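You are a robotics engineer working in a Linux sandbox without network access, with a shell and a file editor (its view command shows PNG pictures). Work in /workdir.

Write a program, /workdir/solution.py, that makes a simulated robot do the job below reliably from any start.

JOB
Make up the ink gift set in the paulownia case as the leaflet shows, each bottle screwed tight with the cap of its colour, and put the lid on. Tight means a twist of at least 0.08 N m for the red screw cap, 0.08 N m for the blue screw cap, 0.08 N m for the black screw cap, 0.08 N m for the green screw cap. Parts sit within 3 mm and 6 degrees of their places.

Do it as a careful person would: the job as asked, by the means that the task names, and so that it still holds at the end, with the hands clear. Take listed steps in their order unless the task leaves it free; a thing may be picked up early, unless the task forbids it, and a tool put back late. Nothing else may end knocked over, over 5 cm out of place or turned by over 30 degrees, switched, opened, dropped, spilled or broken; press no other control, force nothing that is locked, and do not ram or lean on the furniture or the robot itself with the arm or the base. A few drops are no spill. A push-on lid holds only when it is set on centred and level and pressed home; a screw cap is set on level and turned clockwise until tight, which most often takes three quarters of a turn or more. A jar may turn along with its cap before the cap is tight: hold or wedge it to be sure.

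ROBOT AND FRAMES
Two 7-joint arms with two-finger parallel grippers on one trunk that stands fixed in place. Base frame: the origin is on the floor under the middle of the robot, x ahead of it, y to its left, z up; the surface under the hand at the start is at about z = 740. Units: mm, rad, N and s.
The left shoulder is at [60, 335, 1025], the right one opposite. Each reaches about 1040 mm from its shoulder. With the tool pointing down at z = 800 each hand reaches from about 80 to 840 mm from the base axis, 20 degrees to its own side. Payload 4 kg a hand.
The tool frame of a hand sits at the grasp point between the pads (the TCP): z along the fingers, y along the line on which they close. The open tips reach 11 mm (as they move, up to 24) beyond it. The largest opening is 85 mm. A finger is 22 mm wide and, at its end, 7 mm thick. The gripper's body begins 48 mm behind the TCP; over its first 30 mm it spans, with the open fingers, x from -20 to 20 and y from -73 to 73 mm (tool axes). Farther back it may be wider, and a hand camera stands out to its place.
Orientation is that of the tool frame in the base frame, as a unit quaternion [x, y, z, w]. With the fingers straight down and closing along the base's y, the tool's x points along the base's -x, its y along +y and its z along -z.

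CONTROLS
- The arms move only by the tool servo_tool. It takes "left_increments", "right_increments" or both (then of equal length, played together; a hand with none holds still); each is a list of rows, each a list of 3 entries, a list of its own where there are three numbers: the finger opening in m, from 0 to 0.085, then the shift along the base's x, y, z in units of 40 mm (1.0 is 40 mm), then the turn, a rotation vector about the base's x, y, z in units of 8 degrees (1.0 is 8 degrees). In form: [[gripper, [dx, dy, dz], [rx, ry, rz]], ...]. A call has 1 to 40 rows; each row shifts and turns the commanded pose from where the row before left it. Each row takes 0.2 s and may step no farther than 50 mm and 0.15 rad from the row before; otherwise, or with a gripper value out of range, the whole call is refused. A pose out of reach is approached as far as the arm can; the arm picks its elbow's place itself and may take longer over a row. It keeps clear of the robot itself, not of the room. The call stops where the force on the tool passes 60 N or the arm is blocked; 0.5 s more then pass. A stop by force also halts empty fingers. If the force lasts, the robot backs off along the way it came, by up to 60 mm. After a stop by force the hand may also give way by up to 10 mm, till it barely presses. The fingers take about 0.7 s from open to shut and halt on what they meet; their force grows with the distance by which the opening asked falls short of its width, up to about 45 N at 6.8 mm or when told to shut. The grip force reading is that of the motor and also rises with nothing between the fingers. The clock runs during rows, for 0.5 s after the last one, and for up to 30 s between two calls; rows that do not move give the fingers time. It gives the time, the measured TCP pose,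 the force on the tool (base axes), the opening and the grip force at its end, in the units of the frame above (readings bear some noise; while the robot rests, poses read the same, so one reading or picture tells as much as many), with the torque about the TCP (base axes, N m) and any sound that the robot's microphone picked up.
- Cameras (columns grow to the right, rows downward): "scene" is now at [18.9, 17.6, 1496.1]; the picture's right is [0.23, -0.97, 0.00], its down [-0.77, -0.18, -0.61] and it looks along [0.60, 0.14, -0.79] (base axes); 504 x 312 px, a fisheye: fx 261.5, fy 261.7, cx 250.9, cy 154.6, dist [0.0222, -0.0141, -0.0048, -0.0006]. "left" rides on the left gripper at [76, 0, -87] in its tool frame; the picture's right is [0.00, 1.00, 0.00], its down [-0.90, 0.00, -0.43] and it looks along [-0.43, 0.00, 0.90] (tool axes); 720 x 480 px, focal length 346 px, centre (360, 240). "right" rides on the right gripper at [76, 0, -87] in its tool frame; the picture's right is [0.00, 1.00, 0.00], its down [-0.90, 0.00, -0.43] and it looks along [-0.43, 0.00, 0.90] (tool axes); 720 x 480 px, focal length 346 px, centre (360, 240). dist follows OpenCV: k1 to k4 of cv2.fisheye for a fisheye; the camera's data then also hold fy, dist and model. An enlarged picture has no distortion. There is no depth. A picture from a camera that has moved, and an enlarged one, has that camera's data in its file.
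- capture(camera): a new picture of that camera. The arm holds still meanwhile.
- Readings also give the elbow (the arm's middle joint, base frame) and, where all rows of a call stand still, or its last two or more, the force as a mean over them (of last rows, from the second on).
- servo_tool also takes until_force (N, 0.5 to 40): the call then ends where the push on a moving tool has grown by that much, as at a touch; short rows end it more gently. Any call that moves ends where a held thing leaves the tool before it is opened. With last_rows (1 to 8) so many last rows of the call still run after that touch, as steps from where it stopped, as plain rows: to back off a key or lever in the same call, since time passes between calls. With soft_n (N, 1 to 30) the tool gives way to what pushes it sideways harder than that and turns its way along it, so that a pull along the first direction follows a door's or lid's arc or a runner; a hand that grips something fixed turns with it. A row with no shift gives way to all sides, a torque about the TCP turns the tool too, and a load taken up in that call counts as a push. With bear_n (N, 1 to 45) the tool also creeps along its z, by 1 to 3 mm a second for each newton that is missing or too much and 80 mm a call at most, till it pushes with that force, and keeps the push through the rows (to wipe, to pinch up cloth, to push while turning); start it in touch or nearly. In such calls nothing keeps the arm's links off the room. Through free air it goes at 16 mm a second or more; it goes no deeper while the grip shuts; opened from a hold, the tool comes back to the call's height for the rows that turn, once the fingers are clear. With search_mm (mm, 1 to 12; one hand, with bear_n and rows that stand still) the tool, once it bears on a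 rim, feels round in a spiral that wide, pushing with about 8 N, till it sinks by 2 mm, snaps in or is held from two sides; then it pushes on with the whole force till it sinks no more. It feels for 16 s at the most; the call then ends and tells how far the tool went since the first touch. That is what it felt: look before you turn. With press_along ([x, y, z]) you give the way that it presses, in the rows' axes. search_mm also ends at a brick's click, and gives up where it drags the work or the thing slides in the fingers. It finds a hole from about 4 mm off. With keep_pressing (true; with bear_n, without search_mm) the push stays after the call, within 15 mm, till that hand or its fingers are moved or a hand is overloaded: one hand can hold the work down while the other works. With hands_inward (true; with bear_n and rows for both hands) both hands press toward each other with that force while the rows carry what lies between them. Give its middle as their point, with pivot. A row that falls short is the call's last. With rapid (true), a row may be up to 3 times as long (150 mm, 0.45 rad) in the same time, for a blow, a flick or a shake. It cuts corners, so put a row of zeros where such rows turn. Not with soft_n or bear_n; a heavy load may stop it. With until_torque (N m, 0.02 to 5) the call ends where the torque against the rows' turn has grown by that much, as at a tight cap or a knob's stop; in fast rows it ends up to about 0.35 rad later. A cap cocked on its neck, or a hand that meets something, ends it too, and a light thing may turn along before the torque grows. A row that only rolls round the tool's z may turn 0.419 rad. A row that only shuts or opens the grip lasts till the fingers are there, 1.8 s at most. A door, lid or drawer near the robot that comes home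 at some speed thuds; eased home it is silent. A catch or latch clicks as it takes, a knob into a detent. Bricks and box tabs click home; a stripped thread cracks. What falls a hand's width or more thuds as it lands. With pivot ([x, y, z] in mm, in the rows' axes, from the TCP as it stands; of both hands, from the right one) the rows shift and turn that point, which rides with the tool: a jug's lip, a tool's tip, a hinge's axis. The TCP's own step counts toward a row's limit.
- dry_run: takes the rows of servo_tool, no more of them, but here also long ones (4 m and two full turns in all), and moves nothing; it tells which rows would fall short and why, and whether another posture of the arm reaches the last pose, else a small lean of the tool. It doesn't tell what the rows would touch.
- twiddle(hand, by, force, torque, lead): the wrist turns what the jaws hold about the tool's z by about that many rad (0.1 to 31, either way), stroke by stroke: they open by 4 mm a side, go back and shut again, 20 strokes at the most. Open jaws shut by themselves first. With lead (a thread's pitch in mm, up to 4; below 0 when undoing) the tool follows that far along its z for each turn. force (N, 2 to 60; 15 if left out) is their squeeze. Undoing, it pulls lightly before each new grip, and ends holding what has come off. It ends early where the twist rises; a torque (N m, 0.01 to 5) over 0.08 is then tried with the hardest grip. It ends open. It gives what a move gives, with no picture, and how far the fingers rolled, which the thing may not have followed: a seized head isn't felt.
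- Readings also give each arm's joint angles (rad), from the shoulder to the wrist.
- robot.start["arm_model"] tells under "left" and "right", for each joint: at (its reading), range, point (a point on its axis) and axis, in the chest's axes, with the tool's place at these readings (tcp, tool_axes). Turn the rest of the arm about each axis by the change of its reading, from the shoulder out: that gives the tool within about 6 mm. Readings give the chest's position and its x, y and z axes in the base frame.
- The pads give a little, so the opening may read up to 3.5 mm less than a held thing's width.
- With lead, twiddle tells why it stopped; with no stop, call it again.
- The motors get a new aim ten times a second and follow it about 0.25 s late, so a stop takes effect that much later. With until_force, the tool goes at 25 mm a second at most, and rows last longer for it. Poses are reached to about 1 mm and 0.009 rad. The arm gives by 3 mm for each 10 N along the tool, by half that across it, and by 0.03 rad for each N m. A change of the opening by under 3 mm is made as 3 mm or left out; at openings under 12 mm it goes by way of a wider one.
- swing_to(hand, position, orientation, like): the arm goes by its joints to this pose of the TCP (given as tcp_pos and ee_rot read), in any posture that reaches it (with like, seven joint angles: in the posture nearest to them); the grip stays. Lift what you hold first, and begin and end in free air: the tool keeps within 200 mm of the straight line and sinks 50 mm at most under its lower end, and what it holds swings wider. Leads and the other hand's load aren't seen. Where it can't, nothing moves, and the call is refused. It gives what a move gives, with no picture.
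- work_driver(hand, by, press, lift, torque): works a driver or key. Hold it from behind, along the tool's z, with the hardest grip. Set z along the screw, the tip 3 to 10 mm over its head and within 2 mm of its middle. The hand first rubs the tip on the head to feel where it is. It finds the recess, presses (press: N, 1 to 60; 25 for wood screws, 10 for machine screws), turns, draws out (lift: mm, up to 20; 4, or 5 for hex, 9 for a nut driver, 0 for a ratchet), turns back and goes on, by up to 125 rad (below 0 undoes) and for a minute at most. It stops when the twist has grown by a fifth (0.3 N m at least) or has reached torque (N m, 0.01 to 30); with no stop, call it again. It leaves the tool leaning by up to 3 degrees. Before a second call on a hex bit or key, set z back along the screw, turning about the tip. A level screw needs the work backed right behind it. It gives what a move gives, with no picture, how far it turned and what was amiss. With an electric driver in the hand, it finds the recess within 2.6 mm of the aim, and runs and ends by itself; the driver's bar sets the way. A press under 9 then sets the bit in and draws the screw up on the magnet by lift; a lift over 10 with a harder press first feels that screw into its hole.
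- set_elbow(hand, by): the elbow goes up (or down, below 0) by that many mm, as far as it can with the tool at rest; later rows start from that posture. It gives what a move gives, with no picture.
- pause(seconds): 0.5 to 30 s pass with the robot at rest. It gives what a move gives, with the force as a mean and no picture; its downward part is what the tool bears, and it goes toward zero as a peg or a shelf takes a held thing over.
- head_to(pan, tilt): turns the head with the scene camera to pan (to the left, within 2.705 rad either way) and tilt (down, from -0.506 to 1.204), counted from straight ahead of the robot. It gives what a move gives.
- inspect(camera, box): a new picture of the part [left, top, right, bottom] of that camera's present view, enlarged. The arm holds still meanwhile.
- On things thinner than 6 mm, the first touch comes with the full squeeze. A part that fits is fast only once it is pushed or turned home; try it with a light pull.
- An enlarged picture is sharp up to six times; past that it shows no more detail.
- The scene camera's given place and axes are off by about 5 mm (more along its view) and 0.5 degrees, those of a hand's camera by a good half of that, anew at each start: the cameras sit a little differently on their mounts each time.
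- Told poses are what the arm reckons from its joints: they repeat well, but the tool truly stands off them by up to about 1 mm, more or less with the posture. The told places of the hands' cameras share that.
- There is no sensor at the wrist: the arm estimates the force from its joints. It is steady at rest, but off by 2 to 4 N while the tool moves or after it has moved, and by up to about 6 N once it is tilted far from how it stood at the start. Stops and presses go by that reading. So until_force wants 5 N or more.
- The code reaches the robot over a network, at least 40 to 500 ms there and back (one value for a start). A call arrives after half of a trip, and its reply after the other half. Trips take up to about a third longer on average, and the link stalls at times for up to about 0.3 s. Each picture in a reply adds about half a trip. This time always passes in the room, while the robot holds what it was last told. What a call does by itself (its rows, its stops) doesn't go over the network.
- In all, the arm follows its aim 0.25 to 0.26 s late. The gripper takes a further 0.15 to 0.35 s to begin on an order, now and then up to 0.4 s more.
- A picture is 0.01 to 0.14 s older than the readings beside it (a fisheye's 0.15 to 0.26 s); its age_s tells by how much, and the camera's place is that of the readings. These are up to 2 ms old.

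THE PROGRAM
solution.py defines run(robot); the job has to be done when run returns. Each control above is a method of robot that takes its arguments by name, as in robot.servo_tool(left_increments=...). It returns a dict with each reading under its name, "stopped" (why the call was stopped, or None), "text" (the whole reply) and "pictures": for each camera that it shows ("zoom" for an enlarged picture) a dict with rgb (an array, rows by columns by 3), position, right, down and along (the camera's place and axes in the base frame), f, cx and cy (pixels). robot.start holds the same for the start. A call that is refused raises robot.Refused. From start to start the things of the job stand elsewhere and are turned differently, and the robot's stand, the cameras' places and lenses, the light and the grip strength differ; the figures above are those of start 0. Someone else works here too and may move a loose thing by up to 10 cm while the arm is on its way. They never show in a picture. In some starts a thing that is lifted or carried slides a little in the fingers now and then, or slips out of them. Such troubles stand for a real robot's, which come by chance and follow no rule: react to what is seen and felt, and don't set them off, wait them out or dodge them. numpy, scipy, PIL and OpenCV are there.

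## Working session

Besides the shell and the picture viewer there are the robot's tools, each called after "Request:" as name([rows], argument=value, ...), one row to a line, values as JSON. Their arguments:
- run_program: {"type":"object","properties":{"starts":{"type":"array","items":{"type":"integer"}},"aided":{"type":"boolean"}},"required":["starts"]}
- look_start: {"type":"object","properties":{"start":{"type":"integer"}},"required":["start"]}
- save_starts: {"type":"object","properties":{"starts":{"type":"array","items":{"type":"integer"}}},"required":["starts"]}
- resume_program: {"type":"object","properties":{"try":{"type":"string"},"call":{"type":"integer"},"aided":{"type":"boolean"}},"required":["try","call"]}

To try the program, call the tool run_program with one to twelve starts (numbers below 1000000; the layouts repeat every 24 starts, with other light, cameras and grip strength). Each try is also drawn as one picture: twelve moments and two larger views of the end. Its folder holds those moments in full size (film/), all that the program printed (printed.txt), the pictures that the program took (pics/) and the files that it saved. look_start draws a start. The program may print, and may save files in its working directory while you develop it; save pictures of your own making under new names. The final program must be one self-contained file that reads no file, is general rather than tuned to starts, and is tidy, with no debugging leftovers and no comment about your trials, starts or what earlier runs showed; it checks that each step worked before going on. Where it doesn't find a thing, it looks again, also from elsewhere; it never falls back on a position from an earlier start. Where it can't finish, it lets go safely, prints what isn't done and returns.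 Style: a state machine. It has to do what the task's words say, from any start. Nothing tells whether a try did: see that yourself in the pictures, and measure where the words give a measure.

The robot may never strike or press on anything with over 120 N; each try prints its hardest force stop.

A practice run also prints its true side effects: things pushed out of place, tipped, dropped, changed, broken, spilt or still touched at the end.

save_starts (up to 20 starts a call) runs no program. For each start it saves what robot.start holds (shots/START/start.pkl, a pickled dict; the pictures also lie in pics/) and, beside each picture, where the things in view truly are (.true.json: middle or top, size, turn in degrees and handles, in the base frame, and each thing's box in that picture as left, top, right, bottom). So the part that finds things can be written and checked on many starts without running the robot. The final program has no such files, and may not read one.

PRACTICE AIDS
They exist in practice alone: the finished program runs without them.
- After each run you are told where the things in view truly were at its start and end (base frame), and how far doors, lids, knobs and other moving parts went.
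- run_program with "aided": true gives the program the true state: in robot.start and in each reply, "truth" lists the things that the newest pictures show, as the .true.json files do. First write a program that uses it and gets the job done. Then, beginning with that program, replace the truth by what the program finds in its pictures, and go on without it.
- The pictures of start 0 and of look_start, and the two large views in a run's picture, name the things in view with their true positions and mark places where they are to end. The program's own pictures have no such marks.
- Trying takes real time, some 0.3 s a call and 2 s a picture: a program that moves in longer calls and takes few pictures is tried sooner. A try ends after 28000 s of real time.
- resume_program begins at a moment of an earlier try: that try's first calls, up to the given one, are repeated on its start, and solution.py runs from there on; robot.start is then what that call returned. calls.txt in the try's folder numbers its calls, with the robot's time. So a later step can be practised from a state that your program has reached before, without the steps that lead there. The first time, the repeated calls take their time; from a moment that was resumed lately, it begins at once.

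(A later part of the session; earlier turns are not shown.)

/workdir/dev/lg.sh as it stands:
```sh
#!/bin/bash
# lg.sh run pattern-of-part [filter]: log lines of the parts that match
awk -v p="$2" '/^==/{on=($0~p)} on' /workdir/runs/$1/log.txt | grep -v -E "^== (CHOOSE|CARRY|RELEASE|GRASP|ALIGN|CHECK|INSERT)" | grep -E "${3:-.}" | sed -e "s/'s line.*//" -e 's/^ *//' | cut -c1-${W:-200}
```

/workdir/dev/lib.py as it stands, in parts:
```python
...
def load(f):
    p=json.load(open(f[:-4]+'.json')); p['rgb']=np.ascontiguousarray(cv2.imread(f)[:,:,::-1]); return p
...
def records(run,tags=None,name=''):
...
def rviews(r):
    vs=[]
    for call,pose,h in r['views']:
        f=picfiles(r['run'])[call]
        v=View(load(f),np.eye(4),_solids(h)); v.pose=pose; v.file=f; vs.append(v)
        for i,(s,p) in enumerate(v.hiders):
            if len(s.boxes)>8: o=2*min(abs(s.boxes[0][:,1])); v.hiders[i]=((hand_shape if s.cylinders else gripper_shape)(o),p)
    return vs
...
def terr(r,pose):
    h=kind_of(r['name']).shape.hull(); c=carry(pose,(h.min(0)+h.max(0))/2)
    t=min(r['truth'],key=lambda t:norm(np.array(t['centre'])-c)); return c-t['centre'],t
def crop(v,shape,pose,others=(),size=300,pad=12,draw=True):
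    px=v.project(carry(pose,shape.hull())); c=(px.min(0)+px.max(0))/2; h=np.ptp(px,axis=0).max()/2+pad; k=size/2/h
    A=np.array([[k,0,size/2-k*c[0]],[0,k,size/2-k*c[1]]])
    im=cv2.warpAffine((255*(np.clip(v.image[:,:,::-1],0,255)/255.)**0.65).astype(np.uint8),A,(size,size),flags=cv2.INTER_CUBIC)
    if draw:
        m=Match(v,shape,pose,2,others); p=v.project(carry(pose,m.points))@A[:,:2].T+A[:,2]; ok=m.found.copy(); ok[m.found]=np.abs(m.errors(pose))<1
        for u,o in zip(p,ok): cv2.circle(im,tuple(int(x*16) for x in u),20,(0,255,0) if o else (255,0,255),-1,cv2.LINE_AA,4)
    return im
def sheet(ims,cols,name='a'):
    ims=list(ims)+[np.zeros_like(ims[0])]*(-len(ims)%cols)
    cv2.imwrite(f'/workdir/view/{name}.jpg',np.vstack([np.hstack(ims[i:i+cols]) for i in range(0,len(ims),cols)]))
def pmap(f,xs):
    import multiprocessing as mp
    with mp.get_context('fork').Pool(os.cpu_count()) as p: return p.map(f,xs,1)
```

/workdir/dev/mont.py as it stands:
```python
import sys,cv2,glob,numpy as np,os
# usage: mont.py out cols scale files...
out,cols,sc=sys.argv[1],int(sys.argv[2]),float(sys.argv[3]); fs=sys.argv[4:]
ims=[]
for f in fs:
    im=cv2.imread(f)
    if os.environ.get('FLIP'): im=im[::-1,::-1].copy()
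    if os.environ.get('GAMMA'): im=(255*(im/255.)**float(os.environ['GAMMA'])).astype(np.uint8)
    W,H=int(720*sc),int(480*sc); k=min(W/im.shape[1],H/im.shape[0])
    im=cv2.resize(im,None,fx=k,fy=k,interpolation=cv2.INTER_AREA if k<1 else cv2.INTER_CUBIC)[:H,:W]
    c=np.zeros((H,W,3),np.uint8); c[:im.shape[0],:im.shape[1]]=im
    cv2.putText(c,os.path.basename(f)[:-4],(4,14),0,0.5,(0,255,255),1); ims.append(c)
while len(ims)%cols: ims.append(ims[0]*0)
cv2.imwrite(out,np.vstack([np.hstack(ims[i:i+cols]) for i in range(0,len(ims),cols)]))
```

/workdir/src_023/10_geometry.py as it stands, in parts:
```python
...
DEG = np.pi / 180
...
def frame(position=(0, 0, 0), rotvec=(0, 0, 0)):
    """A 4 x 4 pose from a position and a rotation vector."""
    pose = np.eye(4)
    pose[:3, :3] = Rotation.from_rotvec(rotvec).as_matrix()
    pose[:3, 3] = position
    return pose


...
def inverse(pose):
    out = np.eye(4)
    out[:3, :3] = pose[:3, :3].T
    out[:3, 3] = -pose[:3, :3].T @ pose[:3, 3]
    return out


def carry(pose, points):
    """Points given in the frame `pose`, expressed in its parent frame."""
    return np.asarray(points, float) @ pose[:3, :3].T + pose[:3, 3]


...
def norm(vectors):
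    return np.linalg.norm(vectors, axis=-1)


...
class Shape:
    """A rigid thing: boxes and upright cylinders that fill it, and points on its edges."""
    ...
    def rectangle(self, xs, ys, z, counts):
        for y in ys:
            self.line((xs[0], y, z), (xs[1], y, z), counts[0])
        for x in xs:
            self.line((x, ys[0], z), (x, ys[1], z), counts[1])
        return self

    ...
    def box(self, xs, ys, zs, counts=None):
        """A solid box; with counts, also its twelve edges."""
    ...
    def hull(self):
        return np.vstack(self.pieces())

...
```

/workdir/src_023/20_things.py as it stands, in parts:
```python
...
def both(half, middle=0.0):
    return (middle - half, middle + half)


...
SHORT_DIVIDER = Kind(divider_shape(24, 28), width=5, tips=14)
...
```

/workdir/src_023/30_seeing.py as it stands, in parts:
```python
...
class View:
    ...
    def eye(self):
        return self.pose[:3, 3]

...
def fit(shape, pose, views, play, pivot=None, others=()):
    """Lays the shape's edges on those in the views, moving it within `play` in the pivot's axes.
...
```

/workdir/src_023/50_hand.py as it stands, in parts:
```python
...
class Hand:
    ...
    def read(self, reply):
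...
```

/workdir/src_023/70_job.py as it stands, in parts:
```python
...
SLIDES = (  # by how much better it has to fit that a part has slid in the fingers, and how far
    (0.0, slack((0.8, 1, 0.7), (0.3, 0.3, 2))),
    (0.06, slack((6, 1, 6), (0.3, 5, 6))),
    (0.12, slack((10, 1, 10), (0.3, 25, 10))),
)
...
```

```bash
cd /workdir; p=runs/023_start42/pics; python3 dev/mont.py view/a.jpg 3 0.8 $p/1155_right.png $p/1163_zoom.png $p/1159_zoom.png $p/1183_left.png runs/023_start42/d424*.jpg $(ls $p/*_right.png | awk -F/ '{split($NF,a,"_"); if (a[1]>1335 && a[1]<1365) print}' | head -1)
python3 - <<'E'
import pickle,numpy as np
np.set_printoptions(precision=1,suppress=True)
for n in (1076,1107):
    d=pickle.load(open(f'/workdir/runs/023_start42/state{n}.pkl','rb'))
    for p,k in d['things'][:4]: print(p[:3,3], np.degrees(np.arctan2(p[1,0],p[0,0])))
E
cat src/20_things.py
```

```text
[601.4  -0.5 740. ] -90.70505052545695
[740.9 289.8 739.9] -88.68846346299065
[719.5  57.4 739.6] 123.03839530212248
[875.   92.5 740. ] -90.00000000000003
[601.4  -0.5 740. ] -90.70505052545695
[739.2 289.7 739.9] 91.12976240413607
[718.4  56.5 740. ] 122.5391216310223
[875.   92.5 740. ] -90.00000000000003
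# ---------------------------------------------------------------- the things (mm)
# Each has its origin in the middle of its foot and its length along x.

TABLE = 740.0
FLOOR, LEDGE, RIM = 5.0, 28.0, 36.0
CELL_Y, LONG_GROOVE_Y, BED_Y = -20.0, 4.5, 24.5
CELLS = (-98.0, -49.0, 0.0, 49.0, 98.0)
GROOVES = (-73.5, -24.5, 24.5, 73.5)
PEN_AXIS = 4.0
PALE, WALNUT = ("pale wood", "shaded pale wood", "white"), ("walnut", "shaded walnut")


def both(half, middle=0.0):
    return (middle - half, middle + half)


def case_shape(dividers=0):
    """The case with so many short dividers in it; they show best where it stands lengthwise."""
    shape = Shape().box(both(130), both(52), (0, FLOOR)).rectangle(both(130), both(52), 0, (20, 8))
    shape.rectangle(both(130), both(52), LEDGE, (30, 14)).posts(both(130), both(52), (0, LEDGE), 4)
    shape.rectangle(both(125), both(47), RIM, (30, 14)).rectangle(both(120), both(42), RIM, (30, 14))
    for sign in (-1, 1):
        for length, width, height in ((125, 47, RIM), (130, 52, LEDGE)):
            shape.box(both(length), (sign * 42, sign * width), (0, height))
            shape.box((sign * 120, sign * length), both(width), (0, height))
    shape.posts(both(120), both(2.8, LONG_GROOVE_Y), (12, RIM), 4)
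    for groove, cell in zip(GROOVES, CELLS):
        shape.posts(both(2.8, groove), [-42], (12, RIM), 3).ring(8.9, FLOOR, 16, cell, -16)
    for groove in GROOVES[:dividers]:
        xs, ys = both(2.5, groove), both(22, CELL_Y)
        shape.box(xs, ys, (FLOOR, FLOOR + 30)).rectangle(xs, ys, FLOOR + 30, (0, 8))
    return shape


def case_ends():
    """The edges that tell where the case stands lengthwise."""
    return Shape().box(both(130), both(52), (0, LEDGE), (0, 7, 10)).box(both(125), both(47), (0, RIM))


def divider_shape(half, count, grooves=()):
    shape = Shape().box(both(half), both(2.5), (0, 30)).posts(both(half), both(2.5), (2, 30), 12)
    shape.rectangle(both(half), both(2.5), 30, (count, 3)).rectangle(both(half - 2), both(2.5), 0, (count, 0))
    for groove in grooves:
        shape.posts(both(2.8, groove), [-2.5], (0, 30), 4)
    return shape


def bed_shape():
    shape = Shape().box(both(119), both(16.5), (0, 12))
    shape.rectangle(both(119), both(16.5), 0, (20, 4)).posts(both(119), both(16.5), (0, 24), 4)
    shape.rectangle((-8, 22), both(16.5), 12, (6, 0)).posts((-8, 22), both(16.5), (12, 24), 2)
    for sign, gap in ((-1, -8), (1, 22)):
        shape.rectangle((gap, sign * 119), both(16.5), 24, (16, 8))
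        shape.rectangle((gap, sign * 82), both(6.5), 24, (10, 3))
        shape.box((gap, sign * 119), both(16.5), (0, 24))
    return shape


def rest_shape():
    shape = Shape().box(both(60), both(16), (0, 5)).rectangle(both(48), both(16), 5, (20, 0))
    for along, across in itertools.product((-1, 1), repeat=2):
        xs, ys = (along * 48, along * 60), (across * 5.7, across * 16)
        shape.box(xs, ys, (0, 18)).rectangle(xs, ys, 18, (3, 3))
    return shape.posts(both(60), both(16), (0, 18), 3)


def bottle_shape():
    body, shoulder = both(21.3), both(17.7)
    shape = Shape().box(body, body, (1.3, 31.8), (10, 10, 4)).box(shoulder, shoulder, (0, 35.2))
    return shape.rectangle(shoulder, shoulder, 35.2, (10, 10)).ring(8.4, 50, 36).cylinder(10, (35, 49.9))


def cup_shape():
    shape = Shape().ring(20.9, 47.8, 36).ring(18.5, 47.8, 36).ring(21, 36, 24).ring(21, 40.3, 24)
    return shape.ring(19.5, 1.8, 24).cylinder(21, (8, 47.5), 8).cylinder(18, (0, 8))


def leaflet_shape():
    """Its foot as a solid, and lines over all of its leaning face."""
    shape = Shape().box(both(210), (0, 30), (0, 40))
    for height in range(0, 280, 20):
        shape.line((-215, 0.5 * height, height), (215, 0.5 * height, height), 30)
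    return shape


def lid_shape():
    shape = Shape().box(both(130), both(52), (0, 38), (30, 14, 5))
    return shape.box(both(45), both(8), (38, 52), (16, 4, 3))


@dataclasses.dataclass(eq=False)
class Kind:
    """What a sort of thing looks like and how it is handled."""

    shape: Shape
    sides: int = 2            # yaws in a full turn at which its outline is the same; 0 if round
    width: float = 0.0        # between the pads
    tips: float = 0.0         # height of the finger tips over its foot in a grip
    spots: tuple = (0.0,)     # where along its length it may be gripped
    entry: float = 31.0       # height over its place at which it meets the case
    drop: float = 0.0         # height over its place at which the fingers have no more room
    marks: tuple = ()         # pieces of it that show well, as (shape, colours other than its own)
    waists: tuple = ((0, 0, 15),)  # where it is gripped when it has fallen over

    def depth(self):
        return self.shape.hull()[:, 2].max() - self.tips

    def yaws(self):
        return np.arange(0, 360 / self.sides, 3 * self.sides) * DEG if self.sides else np.zeros(1)


CASE, CASE_ENDS = Kind(case_shape()), case_ends()
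LEAFLET = Kind(leaflet_shape())
RACK = Kind(Shape().box(both(131.5), both(46), (0, 17), (30, 12, 3)))
REST = Kind(rest_shape())
LONG_DIVIDER = Kind(divider_shape(122, 44, GROOVES), width=5, tips=14, waists=grid((-108, -80, -49, 49, 80, 108), [0], [15]))
SHORT_DIVIDER = Kind(divider_shape(24, 28), width=5, tips=14)
BED = Kind(bed_shape(), width=33, tips=16, spots=(-22, 36), drop=16, waists=grid((-100, -70, -40, 40, 70, 100), [0], [12]))
PEN = Kind(Shape().box(both(79), both(4), (0, 8)), width=7, tips=-4, spots=(7,), entry=17, drop=9,
           marks=((Shape().box(both(77), both(1), both(1, PEN_AXIS)), None),))
BOTTLE = Kind(bottle_shape(), sides=4, width=20, tips=36.5,
              marks=((bottle_shape(), None), (Shape().cylinder(8, (42, 50)), None)))
CAP = Kind(Shape().ring(12.1, 15.8, 48).ring(12.4, 0, 32).ring(10, 0, 48).cylinder(12.4, (0, 15.5), 4),
           sides=0, width=25, tips=3, entry=12, drop=6, waists=((0, 0, -2),))
CUP = Kind(cup_shape(), sides=0, width=42, tips=34)
LID = Kind(lid_shape(), width=16, tips=40, entry=8,
           marks=((lid_shape(), None), (Shape().box(both(45), both(8), (38, 52)), WALNUT)))
DIVIDERS = (LONG_DIVIDER, SHORT_DIVIDER)
UPSIDE_DOWN = frame((0, 0, 30), (0, np.pi, 0))  # leaves a divider the same


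@dataclasses.dataclass(eq=False)
class Thing:
    name: str
    kind: Kind
    colours: tuple
    place: np.ndarray = None  # where it belongs, in the frame of the case
    pose: np.ndarray = None   # where it was last seen
    packed: bool = False
    stand: "Thing" = None     # what it is found by, as long as it lies on that

    @property
    def shape(self):
        return self.kind.shape

    @property
    def position(self):
        return self.pose[:3, 3]


def parts_in_order():
    """The parts in the order of the leaflet."""
    inks = [("red", "wine"), ("blue",), ("black",), ("green",)]
    return [
        Thing("long divider", LONG_DIVIDER, WALNUT, upright(0, LONG_GROOVE_Y, FLOOR)),
        *(Thing(f"short divider {number}", SHORT_DIVIDER, WALNUT, upright(x, CELL_Y, FLOOR, 90 * DEG))
          for number, x in enumerate(GROOVES, 1)),
        Thing("pen bed", BED, ("wine", "red"), upright(0, BED_Y, FLOOR)),
        Thing("pen", PEN, (), upright(-2, BED_Y, FLOOR + 18)),
        *(Thing(f"{ink[0]} bottle", BOTTLE, ink, upright(x, CELL_Y, FLOOR)) for ink, x in zip(inks, CELLS)),
        *(Thing(f"{ink[0]} cap", CAP, ink, upright(x, CELL_Y, FLOOR + 38.5)) for ink, x in zip(inks, CELLS)),
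        Thing("cup", CUP, ("white",), upright(CELLS[-1], CELL_Y, FLOOR)),
        Thing("lid", LID, PALE, upright(0, 0, LEDGE)),
    ]


def finger_reach(opening):
    """How far the finger tips stand beyond the TCP."""
    return float(np.interp(opening, (0, 12, 25, 43, 60, 85), (23.8, 24.1, 23.6, 21.8, 18.7, 11.0)))


def gripper_shape(opening):
    """The gripper in the tool frame."""
    shape, half, tip = Shape(), opening / 2, finger_reach(opening)
    for sign in (-1, 1):
        shape.box(both(11), (sign * half, sign * (half + 7)), (tip - 7, tip))
        shape.box(both(11), (sign * half, sign * (half + 13.5)), (tip - 40, tip - 6))
        shape.box(both(15), (sign * half / 2, sign * (half + 33)), (tip - 55, tip - 40))
        shape.box(both(14), (0, sign * (half / 2 + 50)), (tip - 95, tip - 55))
        shape.box(both(19), (0, sign * (half / 2 + 30)), (tip - 72, tip - 45))
    return shape.box(both(20), both(42), (-90, -48))


def hand_shape(opening):
    """The gripper with its camera and the wrist."""
    return gripper_shape(opening).box((45, 105), both(50), (-135, -80)).cylinder(46, (-350, -75))
```

View /workdir/view/a.jpg

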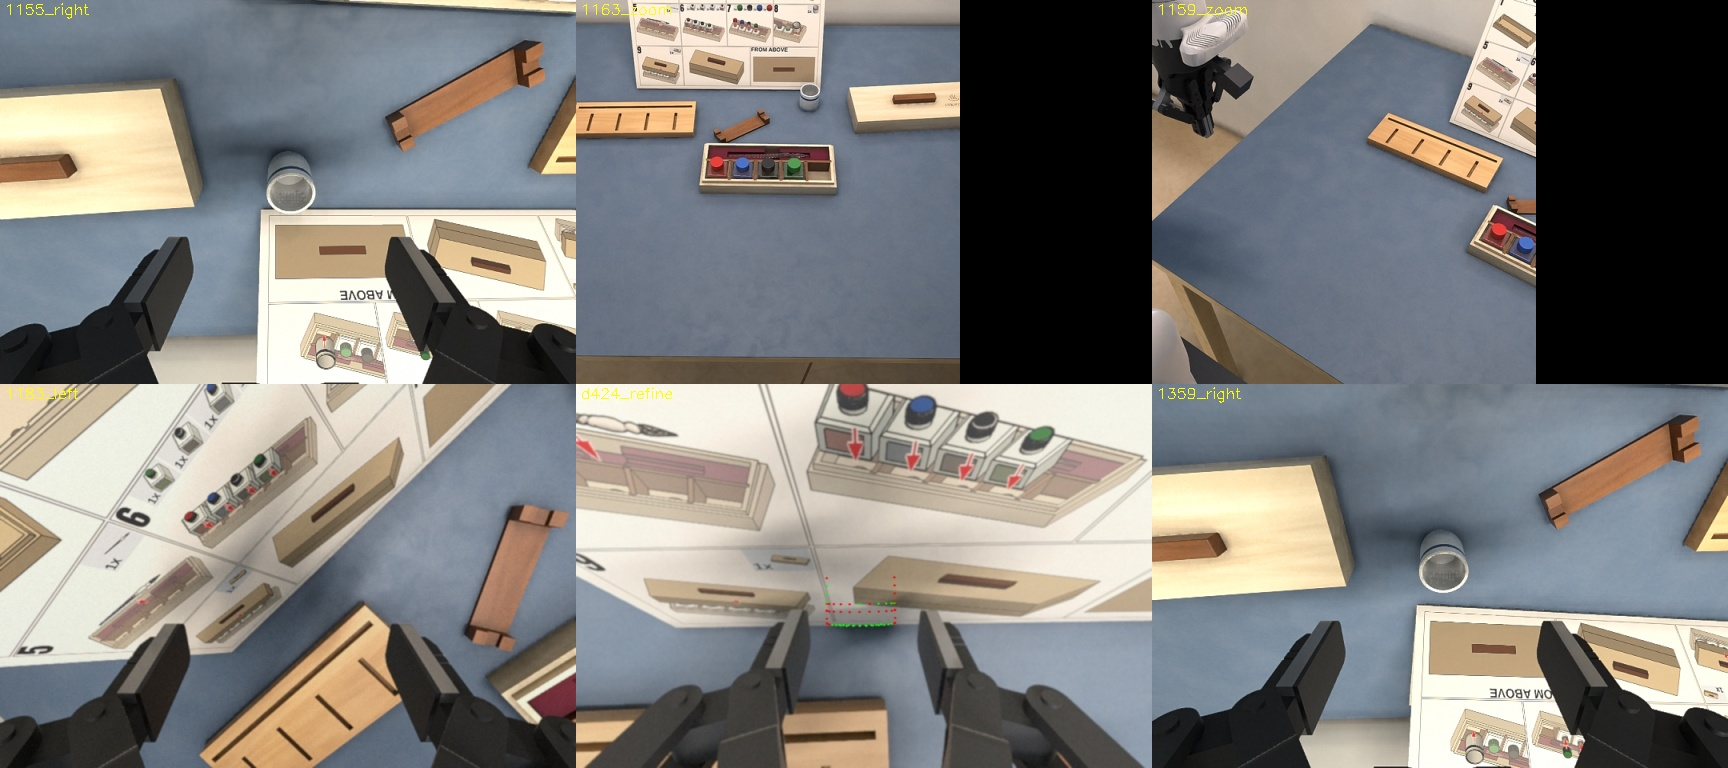

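```bash
cd /workdir; W=170 dev/lg.sh 023_start40 "short divider [13]" | grep -v -E "^(rough|register|ends|seated|locate|TRUTH|examine)" | head -110
```

```text
== FIND short divider 1 call 97 t 205
refine [-0.69 -3.06 -0.01 -0.00 0.00 -0.01] 0.95 T:[-0.43 -1.92 -0.11] yaw 0.2 tilt 0 d035
grasp left [718.6 338.1 785.8] -177.83 [-0.00 0.01 -0.00] True
refine [0.17 0.68 -0.05 -0.00 -0.00 -0.17] 0.92 T:[-0.29 -1.23 -0.16] yaw -0.0 tilt 0 d036
closed 4.80 [0.30 -0.90 -0.30] [-0.21 0.52 0.13 0.23 -0.33 0.07]
stopped in row 3 (left hand): the held thing left the tool; the commanded pose is now the measured one
SLIP [718.6 338.2 767.9 -0.24 -0.02 2.06]
== EXAMINE short divider 1 call 108 t 226
grasp left [717.6 337.7 785.7] -177.90 [0.65 -0.06 0.00] True
refine [-0.05 -0.01 0.02 -0.00 0.00 -0.18] 0.90 T:[-0.42 -1.08 -0.22] yaw 179.9 tilt 0 d044
closed 4.80 [0.80 -0.90 0.90] [-0.07 -0.37 0.10 0.07 0.28 0.14]
== PRESENT short divider 1 call 131 t 287
anchor [0.59 0.59 -0.82 0.05 0.14 0.13] 1.00 d045
inhand [0.12 -0.89 -0.24 0.04 0.01 -0.01] 0.81 T:[0.68 0.20 0.02] yaw 0.4 tilt 0 d046
inhand [2.45 -0.75 -1.33 0.00 0.87 -0.13] 0.94 T:[-0.47 -1.96 1.10] yaw 0.5 tilt 0 d048
inhand [2.24 -0.69 -1.53 -0.00 0.05 -0.32] 0.94 T:[-0.39 -1.64 1.30] yaw 0.7 tilt 0 d050
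front 1.00
anchor [-0.03 -0.31 -0.55 -0.03 0.02 -0.13] 0.97 d052
inhand [-0.13 1.71 0.08 -0.05 0.01 -0.02] 0.81 T:[2.36 -0.43 0.46] yaw 0.2 tilt 1 d053
dip 32.15 [0.13 0.02 32.0 0.21 0.31 -0.13] [-0.20 1.70 5.90] [-0.31 0.32 0.06]
wiggled 32.20 [0.01 0.02 32.1 0.21 0.19 -0.13] [0.00 -0.60 2.50] [0.04 0.11 -0.06]
dip 32.15 [0.13 0.02 32.0 0.21 0.31 -0.13] [-1.00 -0.40 7.30] [0.03 0.25 -0.07]
dip 32.08 [0.38 0.05 32.0 -0.36 0.08 -0.12] [-0.40 0.70 6.00] [-0.05 0.35 -0.09]
wiggled 32.15 [0.36 0.01 32.1 -0.13 -0.03 0.11] [0.70 -1.10 2.40] [-0.04 0.20 0.00]
dip 32.05 [0.56 -0.09 32.0 -0.13 -0.03 0.11] [-0.20 -0.30 5.90] [-0.01 0.32 -0.02]
dip 32.06 [0.68 -0.49 32.0 -0.13 0.08 0.11] [-0.60 -0.10 6.90] [-0.03 0.31 -0.01]
wiggled 30.55 [0.70 -0.30 30.4 -0.13 -0.26 -0.12] [1.10 -0.30 -0.20] [-0.24 0.11 -0.03]
dip 26.60 [0.83 -0.40 26.5 -0.13 -0.15 -0.12] [-0.30 0.30 0.30] [-0.29 -0.06 0.12]
dip 23.00 [0.23 -0.30 22.9 -0.13 -0.15 -0.12] [-0.40 -0.20 -0.50] [-0.18 -0.01 0.27]
down 1.56 [0.51 -0.28 1.25 -0.13 -0.72 -0.01] [-0.60 0.10 7.20] [-0.06 0.04 0.09]
anchor [-1.95 -0.19 -0.75 -0.11 0.03 0.38] 0.99 d055
== FIND short divider 3 call 199 t 412
refine [-1.46 -4.45 -0.05 -0.00 0.00 0.05] 0.98 T:[-0.58 -1.24 -0.14] yaw 0.2 tilt 0 d077
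grasp left [722.4 216.8 785.8] -177.77 [-0.00 0.01 0.00] True
refine [1.50 0.58 0.10 0.00 0.00 0.19] 0.91 T:[0.90 -0.60 -0.04] yaw 0.4 tilt 0 d078
closed 4.80 [0.40 -1.20 -0.10] [-0.02 0.40 0.31 0.34 -0.10 0.10]
== PRESENT short divider 3 call 211 t 435
stopped in row 14 (left hand): the held thing left the tool; the commanded pose is now the measured one
SLIP [477.7 187.1 814.2 -0.07 -0.27 -58.2]
== EXAMINE short divider 3 call 212 t 438
grasp left [496.3 234.8 777.2] 140.32 [1.06 0.20 -0.00] True
refine [0.16 0.27 0.00 -0.01 0.01 0.52] 0.84 T:[-0.10 -0.82 -0.75] yaw 0.8 tilt 0 d085
closed 4.80 [0.70 0.00 0.90] [-0.18 0.14 0.13 0.06 0.18 0.00]
== PRESENT short divider 3 call 238 t 505
anchor [0.38 0.53 -1.41 -0.06 0.02 0.02] 1.00 d086
inhand [0.86 -0.90 -0.49 0.03 0.05 -0.01] 0.76 T:[0.40 -1.47 -1.07] yaw -0.1 tilt 0 d087
inhand [3.60 -0.76 -1.44 0.05 -0.78 -0.12] 0.90 T:[-0.78 -3.82 -0.12] yaw 0.0 tilt 0 d089
inhand [1.59 -0.72 -1.50 0.04 -0.64 -0.28] 0.90 T:[-0.01 -1.98 -0.06] yaw 0.2 tilt 0 d091
front 1.00
anchor [-0.88 -0.36 -0.72 -0.09 0.03 0.00] 1.00 d093
inhand [-0.25 1.66 -0.03 -0.01 0.01 -0.01] 0.77 T:[3.92 -0.64 0.75] yaw -0.2 tilt 0 d094
dip 32.64 [0.52 -0.35 32.5 -0.10 0.43 -0.18] [-2.20 1.10 8.50] [-0.11 0.11 0.19]
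wiggled 32.86 [0.15 -1.04 32.8 -0.10 0.20 -0.18] [0.40 -0.50 3.30] [-0.36 0.07 0.03]
dip 32.80 [0.18 -1.04 32.7 -0.10 0.32 -0.18] [-0.30 0.20 7.50] [-0.33 0.20 0.01]
dip 32.61 [-0.03 0.96 32.6 0.01 0.09 0.28] [-2.90 2.10 5.90] [-0.11 -0.05 -0.02]
wiggled 32.81 [0.18 0.39 32.7 -0.11 -0.25 0.28] [1.30 -0.10 1.30] [-0.19 0.01 0.03]
dip 32.62 [0.26 0.31 32.6 -0.22 0.09 0.27] [-1.20 0.60 5.80] [-0.15 0.19 0.02]
dip 32.80 [1.12 0.26 32.8 0.24 -0.03 -0.18] [-1.30 3.50 6.50] [-0.62 0.28 -0.10]
wiggled 33.02 [0.97 0.22 32.9 0.46 -0.26 -0.07] [0.40 -0.40 1.10] [-0.22 0.20 0.08]
dip 32.81 [1.02 0.22 32.8 0.47 -0.03 -0.07] [-0.60 0.90 7.20] [-0.19 0.39 0.04]
dip 32.81 [-0.94 -0.19 32.7 -0.22 -0.25 -0.18] [-0.80 0.30 5.40] [-0.22 0.19 0.15]
wiggled 32.75 [-1.00 0.19 32.7 -0.11 -0.14 0.05] [-0.70 0.00 3.40] [-0.08 0.26 0.06]
dip 32.65 [-0.80 0.09 32.6 -0.11 -0.14 0.05] [-1.80 0.40 7.70] [-0.05 0.39 0.05]
dip 32.80 [-0.56 1.11 32.8 -0.22 -0.02 0.05] [-3.30 0.50 7.70] [0.07 0.00 -0.07]
wiggled 33.01 [-0.92 0.88 32.9 -0.11 -0.25 -0.18] [0.00 0.60 1.10] [-0.41 0.04 -0.03]
dip 32.79 [-0.87 0.85 32.8 0.01 -0.03 -0.18] [-2.10 2.50 7.20] [-0.32 0.23 -0.07]
dip 32.69 [0.81 -0.68 32.7 0.01 -0.03 -0.18] [-2.30 2.20 6.10] [-0.32 0.26 -0.09]
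wiggled 32.75 [0.38 -0.58 32.7 0.12 -0.14 0.16] [-0.50 0.70 1.30] [-0.16 0.04 0.06]
dip 32.59 [0.41 -0.75 32.6 0.01 -0.03 0.16] [-1.70 1.30 6.80] [-0.12 0.20 0.04]
== PRESENT short divider 3 call 277 t 592
anchor [4.46 -3.46 -1.46 -0.03 0.05 0.23] 1.00 d096
inhand [0.33 -1.58 0.10 0.03 -0.01 -0.03] 0.79 T:[-1.23 -4.24 0.54] yaw -0.1 tilt 0 d097
inhand [-1.79 -1.52 0.28 0.01 0.54 -0.26] 0.88 T:[-0.44 -2.34 0.38] yaw 0.1 tilt 0 d099
inhand [-1.85 -1.41 0.22 0.02 0.45 -0.53] 0.86 T:[-0.49 -2.24 0.43] yaw 0.4 tilt 0 d101
front 1.00
anchor [-0.98 -0.29 -0.73 -0.09 0.09 -0.04] 0.96 d103
inhand [-0.06 1.66 -0.02 -0.05 0.00 -0.03] 0.78 T:[1.25 -0.71 0.10] yaw 0.2 tilt 0 d104
dip 27.56 [0.03 0.20 27.4 0.08 -0.28 0.03] [0.80 -0.50 -1.70] [-0.03 0.27 0.12]
dip 23.86 [0.03 0.01 23.7 0.08 -0.28 0.03] [0.00 -0.30 -1.20] [-0.02 0.13 -0.01]
down 1.36 [0.45 -0.56 1.23 0.08 -0.28 0.15] [-1.80 1.70 7.10] [-0.17 0.02 -0.02]
anchor [-1.89 -0.86 -0.52 -0.10 0.06 -0.41] 0.95 d106
```

```bash
cd /workdir; W=170 dev/lg.sh 023_start40 "pen bed" | grep -v -E "^(rough|register|ends|seated|inhand|anchor|examine)" | grep -v -E "^locate [^p]" | head -24;  W=170 dev/lg.sh 023_start40 "red cap" | head -24; grep -n "anchor" runs/023_start40/log.txt | awk '{print $9}' | tr '\n' ' '
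```

```text
== FIND pen bed call 361 t 760
locate pen bed 0.77/0.69 [611.1 -226.6] 0.62/0.52 [607.0 -249.2] T:[-0.93 -0.65 -0.81] yaw 179.4 tilt 0
orient 81.31 147.31
grasp right [614.9 -205.1 777.5] -99.62 [-0.01 0.00 0.00] True
refine [0.00 0.00 0.00 0.00 0.00 0.00] 0.00 T:[-51.8 28.3 -1.26] yaw 0.4 tilt 0 d133
== SEARCH pen bed call 371 t 782
locate pen bed 0.75/0.84 [662.2 -255.3] 0.75/0.81 [659.3 -256.3] T:[-0.80 -0.34 -0.09] yaw -180.0 tilt 0
locate pen rest 0.41/0.93 [744.8 -27.9] 0.29/0.53 [748.5 -5.16] T:[-0.21 9.09 -8.00] yaw -179.7 tilt 88
slots
== FIND pen bed call 379 t 795
locate pen bed 0.73/0.68 [661.8 -255.8] 0.59/0.40 [666.9 -227.2] T:[-1.18 -0.80 -0.67] yaw 179.5 tilt 0
orient 75.67 135.56
grasp right [666.0 -234.1 777.8] -100.56 [-0.01 -0.01 -0.00] True
refine [-0.19 0.47 0.22 -0.00 -0.00 -0.02] 0.88 T:[-0.53 -0.63 -0.81] yaw -0.6 tilt 0 d134
stopped in row 3 (right hand): FORCE
NOT TAKEN 41.10 [-1.10 0.50 -0.10] [0.19 -1.54 8.41 -0.19 -0.15 -0.13]
== EXAMINE pen bed call 392 t 831
TRUTH flocked pen bed [659.0, -254.0, 752.0] -99.00 0
orient 450.19 305.64
grasp right [652.9 -290.4 777.5] -98.97 [0.27 -0.13 0.00] True
refine [-0.52 0.36 0.45 -0.00 -0.00 -0.01] 0.89 T:[-0.15 -0.46 -0.89] yaw 0.0 tilt 0 d141
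closed 33.70 [-0.90 0.10 0.30] [-0.11 -0.22 0.51 -0.04 0.06 0.06]
== PRESENT pen bed call 415 t 891
front 1.00
== FIND red cap call 707 t 1436
locate red cap 0.79/0.90 [594.8 -379.0] T:[-1.15 -1.00 -0.18] yaw -109.0 tilt 0
grasp right [594.8 -379.0 766.7] -45.00 [-0.00 -0.00 0.00] True
refine [0.31 0.70 0.22 -0.00 -0.00 -0.00] 0.82 T:[-0.84 -0.30 0.04] yaw -109.0 tilt 0 d305
closed 24.50 [-1.40 0.50 -0.20] [-0.04 -0.38 -0.09 -0.02 0.25 -0.13]
== PRESENT red cap call 722 t 1466
rough 0.74
anchor [0.76 -7.71 -0.52 -0.20 0.07 -0.67] 0.74 d306
register [1.02 0.59 -0.11 -0.01 -0.10 0.14] 0.84
ends 0.00
== FIND_CASE red cap call 729 t 1480
locate case 0.88/0.81 [596.7 42.0] 0.48/0.45 [595.9 140.5] T:[-6.32 -2.01 -2.18] yaw -179.5 tilt 0
case [596.7 42.0 740.0 0.00 0.00 -89.5]
== PRESENT red cap call 734 t 1492
rough 0.75
anchor [1.45 1.46 -0.90 -0.18 0.04 -0.72] 0.86 d307
register [0.98 0.80 -0.17 -0.00 -0.15 0.22] 0.95
ends 0.95
inhand [0.02 -0.42 0.04 -0.00 -0.00 -0.00] 0.22 T:[0.65 0.15 7.20] yaw -63.4 tilt 0 d308
inhand [-0.68 0.57 8.10 0.00 -0.00 0.00] 0.83 T:[-0.10 -0.82 -0.86] yaw -63.4 tilt 0 d310
inhand [-0.77 0.57 8.14 0.00 0.89 -0.00] 0.83 T:[-0.13 -0.82 -0.89] yaw -63.4 tilt 0 d312
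front 1.00
rough 0.85
anchor [-0.05 -0.30 -0.79 -0.22 0.01 0.02] 0.95 d314
0.99 1.00 1.00 1.00 1.00 0.99 1.00 0.97 0.99 1.00 0.98 0.96 1.00 1.00 1.00 0.96 0.95 0.96 0.99 0.99 0.86 0.85 0.94 0.95 0.95 0.89 0.90 0.96 0.99 0.93 0.97 0.99 0.98 0.95 0.95 0.98 0.91 0.99 0.97 0.97 0.96 0.90 0.91 0.98 0.98 0.92 0.97 0.99 0.74 0.86 0.95 0.94 0.98 1.00 1.00 1.00 0.88 0.95 0.96 0.99 0.96 1.00 0.99 0.94 0.89 0.94 0.98 0.98 0.97 0.98 0.98 0.79 0.87 0.96 0.97 0.95 0.96 0.96 0.84 0.92 0.98 0.88 0.97 
```

```bash
cd /workdir; export OMP_NUM_THREADS=1 OPENBLAS_NUM_THREADS=1; cat > /tmp/a.py <<'E'
exec(open('/workdir/dev/lib.py').read())
ims=[]
for r in records('023_start40',('inhand',),'short divider 3')[:2]:
    vs=rviews(r)
    for p in r['poses'][:2]:
        for v in vs: ims.append(crop(v,SHORT_DIVIDER.shape,p,r['others'],size=450))
    
sheet(ims,3)
E
python3 /tmp/a.py; cat dev/t_slide.py | head -30
```

```text
exec(open('/workdir/dev/lib.py').read())
if len(sys.argv)>2: exec(open(sys.argv[2]).read())
def one(a):
    run,name=a; out=[]; rng=np.random.default_rng(1); seen=set()
    for r in records(run,['inhand'],name):
        kind=kind_of(r['name'])
        if kind is not CAP and r['name'] in seen: continue
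        seen.add(r['name'])
        vs=rviews(r); pads=r['pivot']; oth=[o for o in r['others'] if norm(o[1][:2,3]-pads[:2,3])<70]
        tw=(1,1,1,1,1,1 if kind is BOTTLE else .1)
        if norm(terr(r,r['guess'])[0])>2.8: out.append((name,'skip',run,r['name'],terr(r,r['guess'])[0])); continue
        ref,s0=fit(kind.shape,r['guess'],vs,slack((1.5,1,1.5),(.3,1,3))*tw,pads,oth)
        for k in range(3):
            d=frame(rng.uniform(-5,5,3)*(1,0,1),(0,rng.uniform(-12,12)*DEG,0)) if k else np.eye(4)
            g=pads@d@inverse(pads)@r['guess']
            fs=[(*fit(kind.shape,g,vs,play*tw,pads,oth),doubt) for doubt,play in SLIDES]
            p,s,_=max(fs,key=lambda f:f[1]-f[2]); h=kind.shape.hull()
            out.append((name,k>0,norm(carry(p,h)-carry(ref,h)).max(),s0,s,run,r['name']))
    return out
names=sys.argv[1].split(',')
res=sum(pmap(one,[(f'016_start{k}',n) for n in names for k in range(6)]),[])
for r in res:
    if r[1]=='skip': print(r)
for n in names:
    for k in (False,True):
        a=np.array([r[2:5] for r in res if r[0]==n and r[1] is k])
        bad=a[:,0]>1.5
        print(n,'slid' if k else 'steady',len(a),'err>0.8: %d >1.5: %d >3: %d'%tuple((a[:,0]>t).sum() for t in (.8,1.5,3)),'ref share min/med %.2f %.2f'%(a[:,1].min(),np.median(a[:,1])),'bad: share-ref',np.sort(a[bad,2]-a[bad,1]))
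```

View /workdir/view/a.jpg

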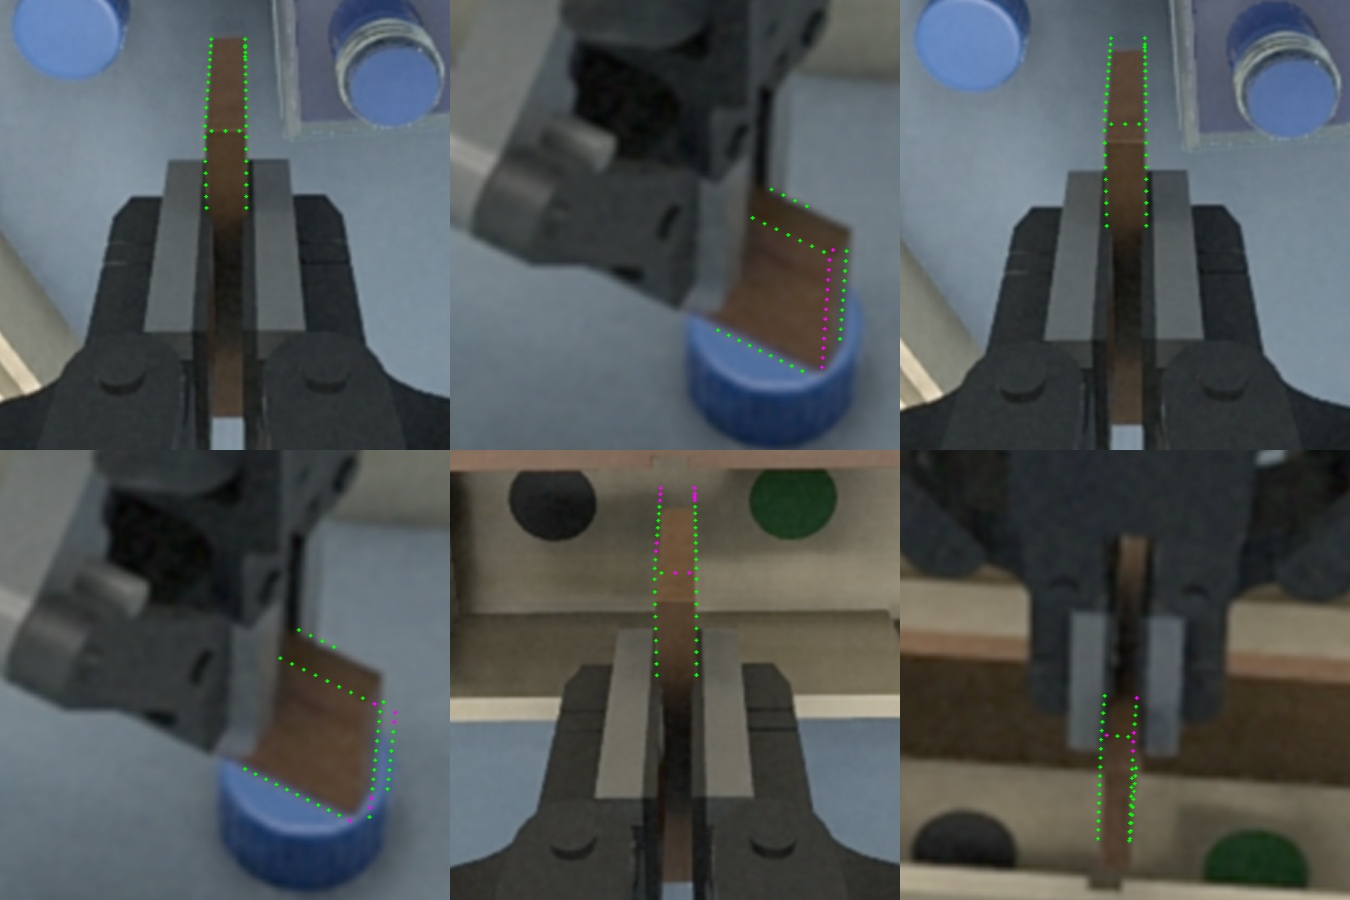

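```bash
cd /workdir; export OMP_NUM_THREADS=1 OPENBLAS_NUM_THREADS=1; sed -n 75,204p src/10_geometry.py; cat > dev/t_short.py <<'E'
exec(open('/workdir/dev/lib.py').read())
def variant(n):
    half=24
    s=Shape().box(both(half), both(2.5), (0, 30))
    posts,top,bottom,count=n
    s.posts(both(half), both(2.5), (2, 30), posts)
    s.rectangle(both(half), both(2.5), 30, (count, top)).rectangle(both(half - 2), both(2.5), 0, (count, 0))
    if bottom: s.rectangle(both(half), both(2.5), ZB, (0, bottom))
    return s
ZB=float(os.environ.get('ZB',2))
VS=eval(sys.argv[1])
def one(run):
    out=[]; rng=np.random.default_rng(1)
    for r in records(run,['inhand'],'short divider'):
        if len(r['poses'])<3: continue
        vs=rviews(r); pads=r['pivot']; oth=[o for o in r['others'] if norm(o[1][:2,3]-pads[:2,3])<70]
        tw=(1,1,1,1,1,.1)
        if norm(terr(r,r['guess'])[0])>2.3: continue
        ref,s0=fit(SHORT_DIVIDER.shape,r['guess'],vs,SLIDES[0][1]*tw,pads,oth)
        for k in range(3):
            d=frame(rng.uniform(-5,5,3)*(1,0,1),(0,rng.uniform(-12,12)*DEG*(k-1),0)) if k else np.eye(4)
            g=pads@d@inverse(pads)@r['guess']
            for n in VS:
                sh=variant(n)
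                fs=[(*fit(sh,g,vs,play*tw,pads,oth),doubt) for doubt,play in SLIDES]
                p,s,_=max(fs,key=lambda f:f[1]-f[2]); h=sh.hull()
                out.append((n,k>0,norm(carry(p,h)-carry(ref,h)).max(),np.abs((carry(inverse(ref)@p,h)-h)[:,0]).max(),s,run,r['name']))
    return out
res=sum(pmap(one,[os.path.basename(f) for p in sys.argv[2:] for f in sorted(glob.glob(f'/workdir/runs/{p}*'))]),[])
for n in VS:
    for k in (False,True):
        a=np.array([r[2:5] for r in res if r[0]==n and r[1] is k])
        print(n,'slid  ' if k else 'steady',len(a),'err>0.8: %d >1.5: %d >3: %d'%tuple((a[:,0]>t).sum() for t in (.8,1.5,3)),'lengthwise>0.8: %d >1.5: %d >3: %d'%tuple((a[:,1]>t).sum() for t in (.8,1.5,3)),'share %.2f'%np.median(a[:,2]))
E
time python3 dev/t_short.py "[(12,3,0,28),(12,6,6,28),(8,8,8,20),(12,10,10,28)]" 023
```

```text
def unit(vectors):
    return vectors / np.maximum(norm(vectors), 1e-9)[..., None]


def axes_from(y_axis, z_side):
    """The turn, as a pose, with that y axis and with its z axis toward that side."""
    y_axis = unit(y_axis)
    x_axis = unit(np.cross(y_axis, z_side))
    return frame(rotvec=rotvec_of(np.c_[x_axis, y_axis, np.cross(x_axis, y_axis)]))


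def grid(*axes):
    """All combinations of the given values, one to a row."""
    return np.stack(np.meshgrid(*axes, indexing="ij"), -1).reshape(-1, len(axes))


def spread(reach, step):
    """Values from -reach to reach that include zero."""
    count = int(np.ceil(reach / step))
    return np.linspace(-reach, reach, 2 * count + 1)


class Shape:
    """A rigid thing: boxes and upright cylinders that fill it, and points on its edges."""

    def __init__(self):
        self.boxes, self.cylinders, self.flanks = [], [], []
        self.points, self.tangents = np.zeros((0, 3)), np.zeros((0, 3))

    def _add(self, points, tangents):
        self.points = np.vstack([self.points, points])
        self.tangents = np.vstack([self.tangents, np.broadcast_to(tangents, points.shape)])
        return self

    def line(self, start, end, count):
        start, end = np.array(start, float), np.array(end, float)
        along = (np.arange(count)[:, None] + 0.5) / count
        return self._add(start + along * (end - start), unit(end - start))

    def rectangle(self, xs, ys, z, counts):
        for y in ys:
            self.line((xs[0], y, z), (xs[1], y, z), counts[0])
        for x in xs:
            self.line((x, ys[0], z), (x, ys[1], z), counts[1])
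        return self

    def posts(self, xs, ys, zs, count):
        for x, y in itertools.product(xs, ys):
            self.line((x, y, zs[0]), (x, y, zs[1]), count)
        return self

    def ring(self, radius, z, count, x=0.0, y=0.0):
        angle = np.arange(count) * 2 * np.pi / count
        cos, sin, zero = np.cos(angle), np.sin(angle), np.zeros(count)
        return self._add(np.c_[x + radius * cos, y + radius * sin, zero + z], np.c_[-sin, cos, zero])

    def box(self, xs, ys, zs, counts=None):
        """A solid box; with counts, also its twelve edges."""
        self.boxes.append(np.sort(np.array([xs, ys, zs], float)).T)
        if counts:
            for z in zs:
                self.rectangle(xs, ys, z, counts)
            self.posts(xs, ys, zs, counts[2])
        return self

    def cylinder(self, radius, zs, count=0):
        """A solid cylinder on the z axis; with count, also the outline of its flanks."""
        self.cylinders.append((radius, *zs))
        if count:
            self.flanks.append((radius, np.linspace(*zs, 2 * count + 1)[1::2]))
        return self

    def edges(self, eye):
        """Edge points and their tangents that the shape itself doesn't hide from the eye."""
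        points, tangents = [self.points], [self.tangents]
        for radius, heights in self.flanks:
            half = np.arccos(min(1.0, radius / max(norm(eye[:2]), 1e-6)))
            for angle in np.arctan2(eye[1], eye[0]) + np.array([-half, half]):
                points.append(grid([radius * np.cos(angle)], [radius * np.sin(angle)], heights))
                tangents.append(np.tile(UP, (len(heights), 1)))
        points, tangents = np.vstack(points), np.vstack(tangents)
        seen = ~self.hides(points, eye, -0.05)
        return points[seen], tangents[seen]

    def hides(self, points, eye, margin):
        """Which lines of sight from the eye to the points cross the shape grown by margin."""
        ray = eye - points
        ray = np.where(np.abs(ray) < 1e-9, 1e-9, ray)
        hidden = np.zeros(len(points), bool)
        for low, high in self.boxes:
            a, b = (low - margin - points) / ray, (high + margin - points) / ray
            enter, leave = np.minimum(a, b).max(1), np.maximum(a, b).min(1)
            hidden |= np.maximum(enter, 0) < np.minimum(leave, 1)
        for radius, low, high in self.cylinders:
            a, b = ((z - points[:, 2]) / ray[:, 2] for z in (low - margin, high + margin))
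            square = (ray[:, :2] ** 2).sum(1)
            middle = -(points[:, :2] * ray[:, :2]).sum(1) / square
            room = middle ** 2 - ((points[:, :2] ** 2).sum(1) - (radius + margin) ** 2) / square
            half = np.sqrt(np.maximum(room, 0))
            enter = np.maximum(np.minimum(a, b), middle - half)
            leave = np.minimum(np.maximum(a, b), middle + half)
            hidden |= np.maximum(enter, 0) < np.minimum(leave, 1)
        return hidden

    def distance(self, points):
        """The signed distance of points from the shape."""
        excess = [np.maximum(low - points, points - high) for low, high in self.boxes]
        excess += [np.stack([norm(points[..., :2]) - radius,
                             np.maximum(low - points[..., 2], points[..., 2] - high)], -1)
                   for radius, low, high in self.cylinders]
        return np.min([norm(np.maximum(e, 0)) + np.minimum(e.max(-1), 0) for e in excess], 0)

    def pieces(self):
        """For each box and cylinder, points that span it."""
        return [*(Shape().ring(radius, low, 16).ring(radius, high, 16).points for radius, low, high in self.cylinders),
                *(grid(*box.T) for box in self.boxes)]

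    def hull(self):
        return np.vstack(self.pieces())

    def filling(self, step):
        """The hull, and points all through the boxes that are at most a step apart."""
        return np.vstack([self.hull(), *(grid(*(spread(size / 2, step) for size in box[1] - box[0])) + box.mean(0)
                                         for box in self.boxes)])

    def middle(self):
        hull = self.hull()
        return (hull.min(0) + hull.max(0)) / 2


(12, 3, 0, 28) steady 43 err>0.8: 21 >1.5: 15 >3: 3 lengthwise>0.8: 11 >1.5: 6 >3: 0 share 0.87
(12, 3, 0, 28) slid   86 err>0.8: 61 >1.5: 35 >3: 7 lengthwise>0.8: 27 >1.5: 12 >3: 2 share 0.87
(12, 6, 6, 28) steady 43 err>0.8: 16 >1.5: 9 >3: 0 lengthwise>0.8: 6 >1.5: 3 >3: 0 share 0.86
(12, 6, 6, 28) slid   86 err>0.8: 61 >1.5: 30 >3: 3 lengthwise>0.8: 19 >1.5: 10 >3: 2 share 0.88
(8, 8, 8, 20) steady 43 err>0.8: 20 >1.5: 12 >3: 1 lengthwise>0.8: 6 >1.5: 3 >3: 0 share 0.87
(8, 8, 8, 20) slid   86 err>0.8: 62 >1.5: 33 >3: 5 lengthwise>0.8: 18 >1.5: 12 >3: 2 share 0.88
(12, 10, 10, 28) steady 43 err>0.8: 18 >1.5: 12 >3: 0 lengthwise>0.8: 6 >1.5: 3 >3: 0 share 0.87
(12, 10, 10, 28) slid   86 err>0.8: 65 >1.5: 34 >3: 4 lengthwise>0.8: 19 >1.5: 10 >3: 2 share 0.88
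real	0m39.301s
user	1m15.637s
sys	0m0.397s
```

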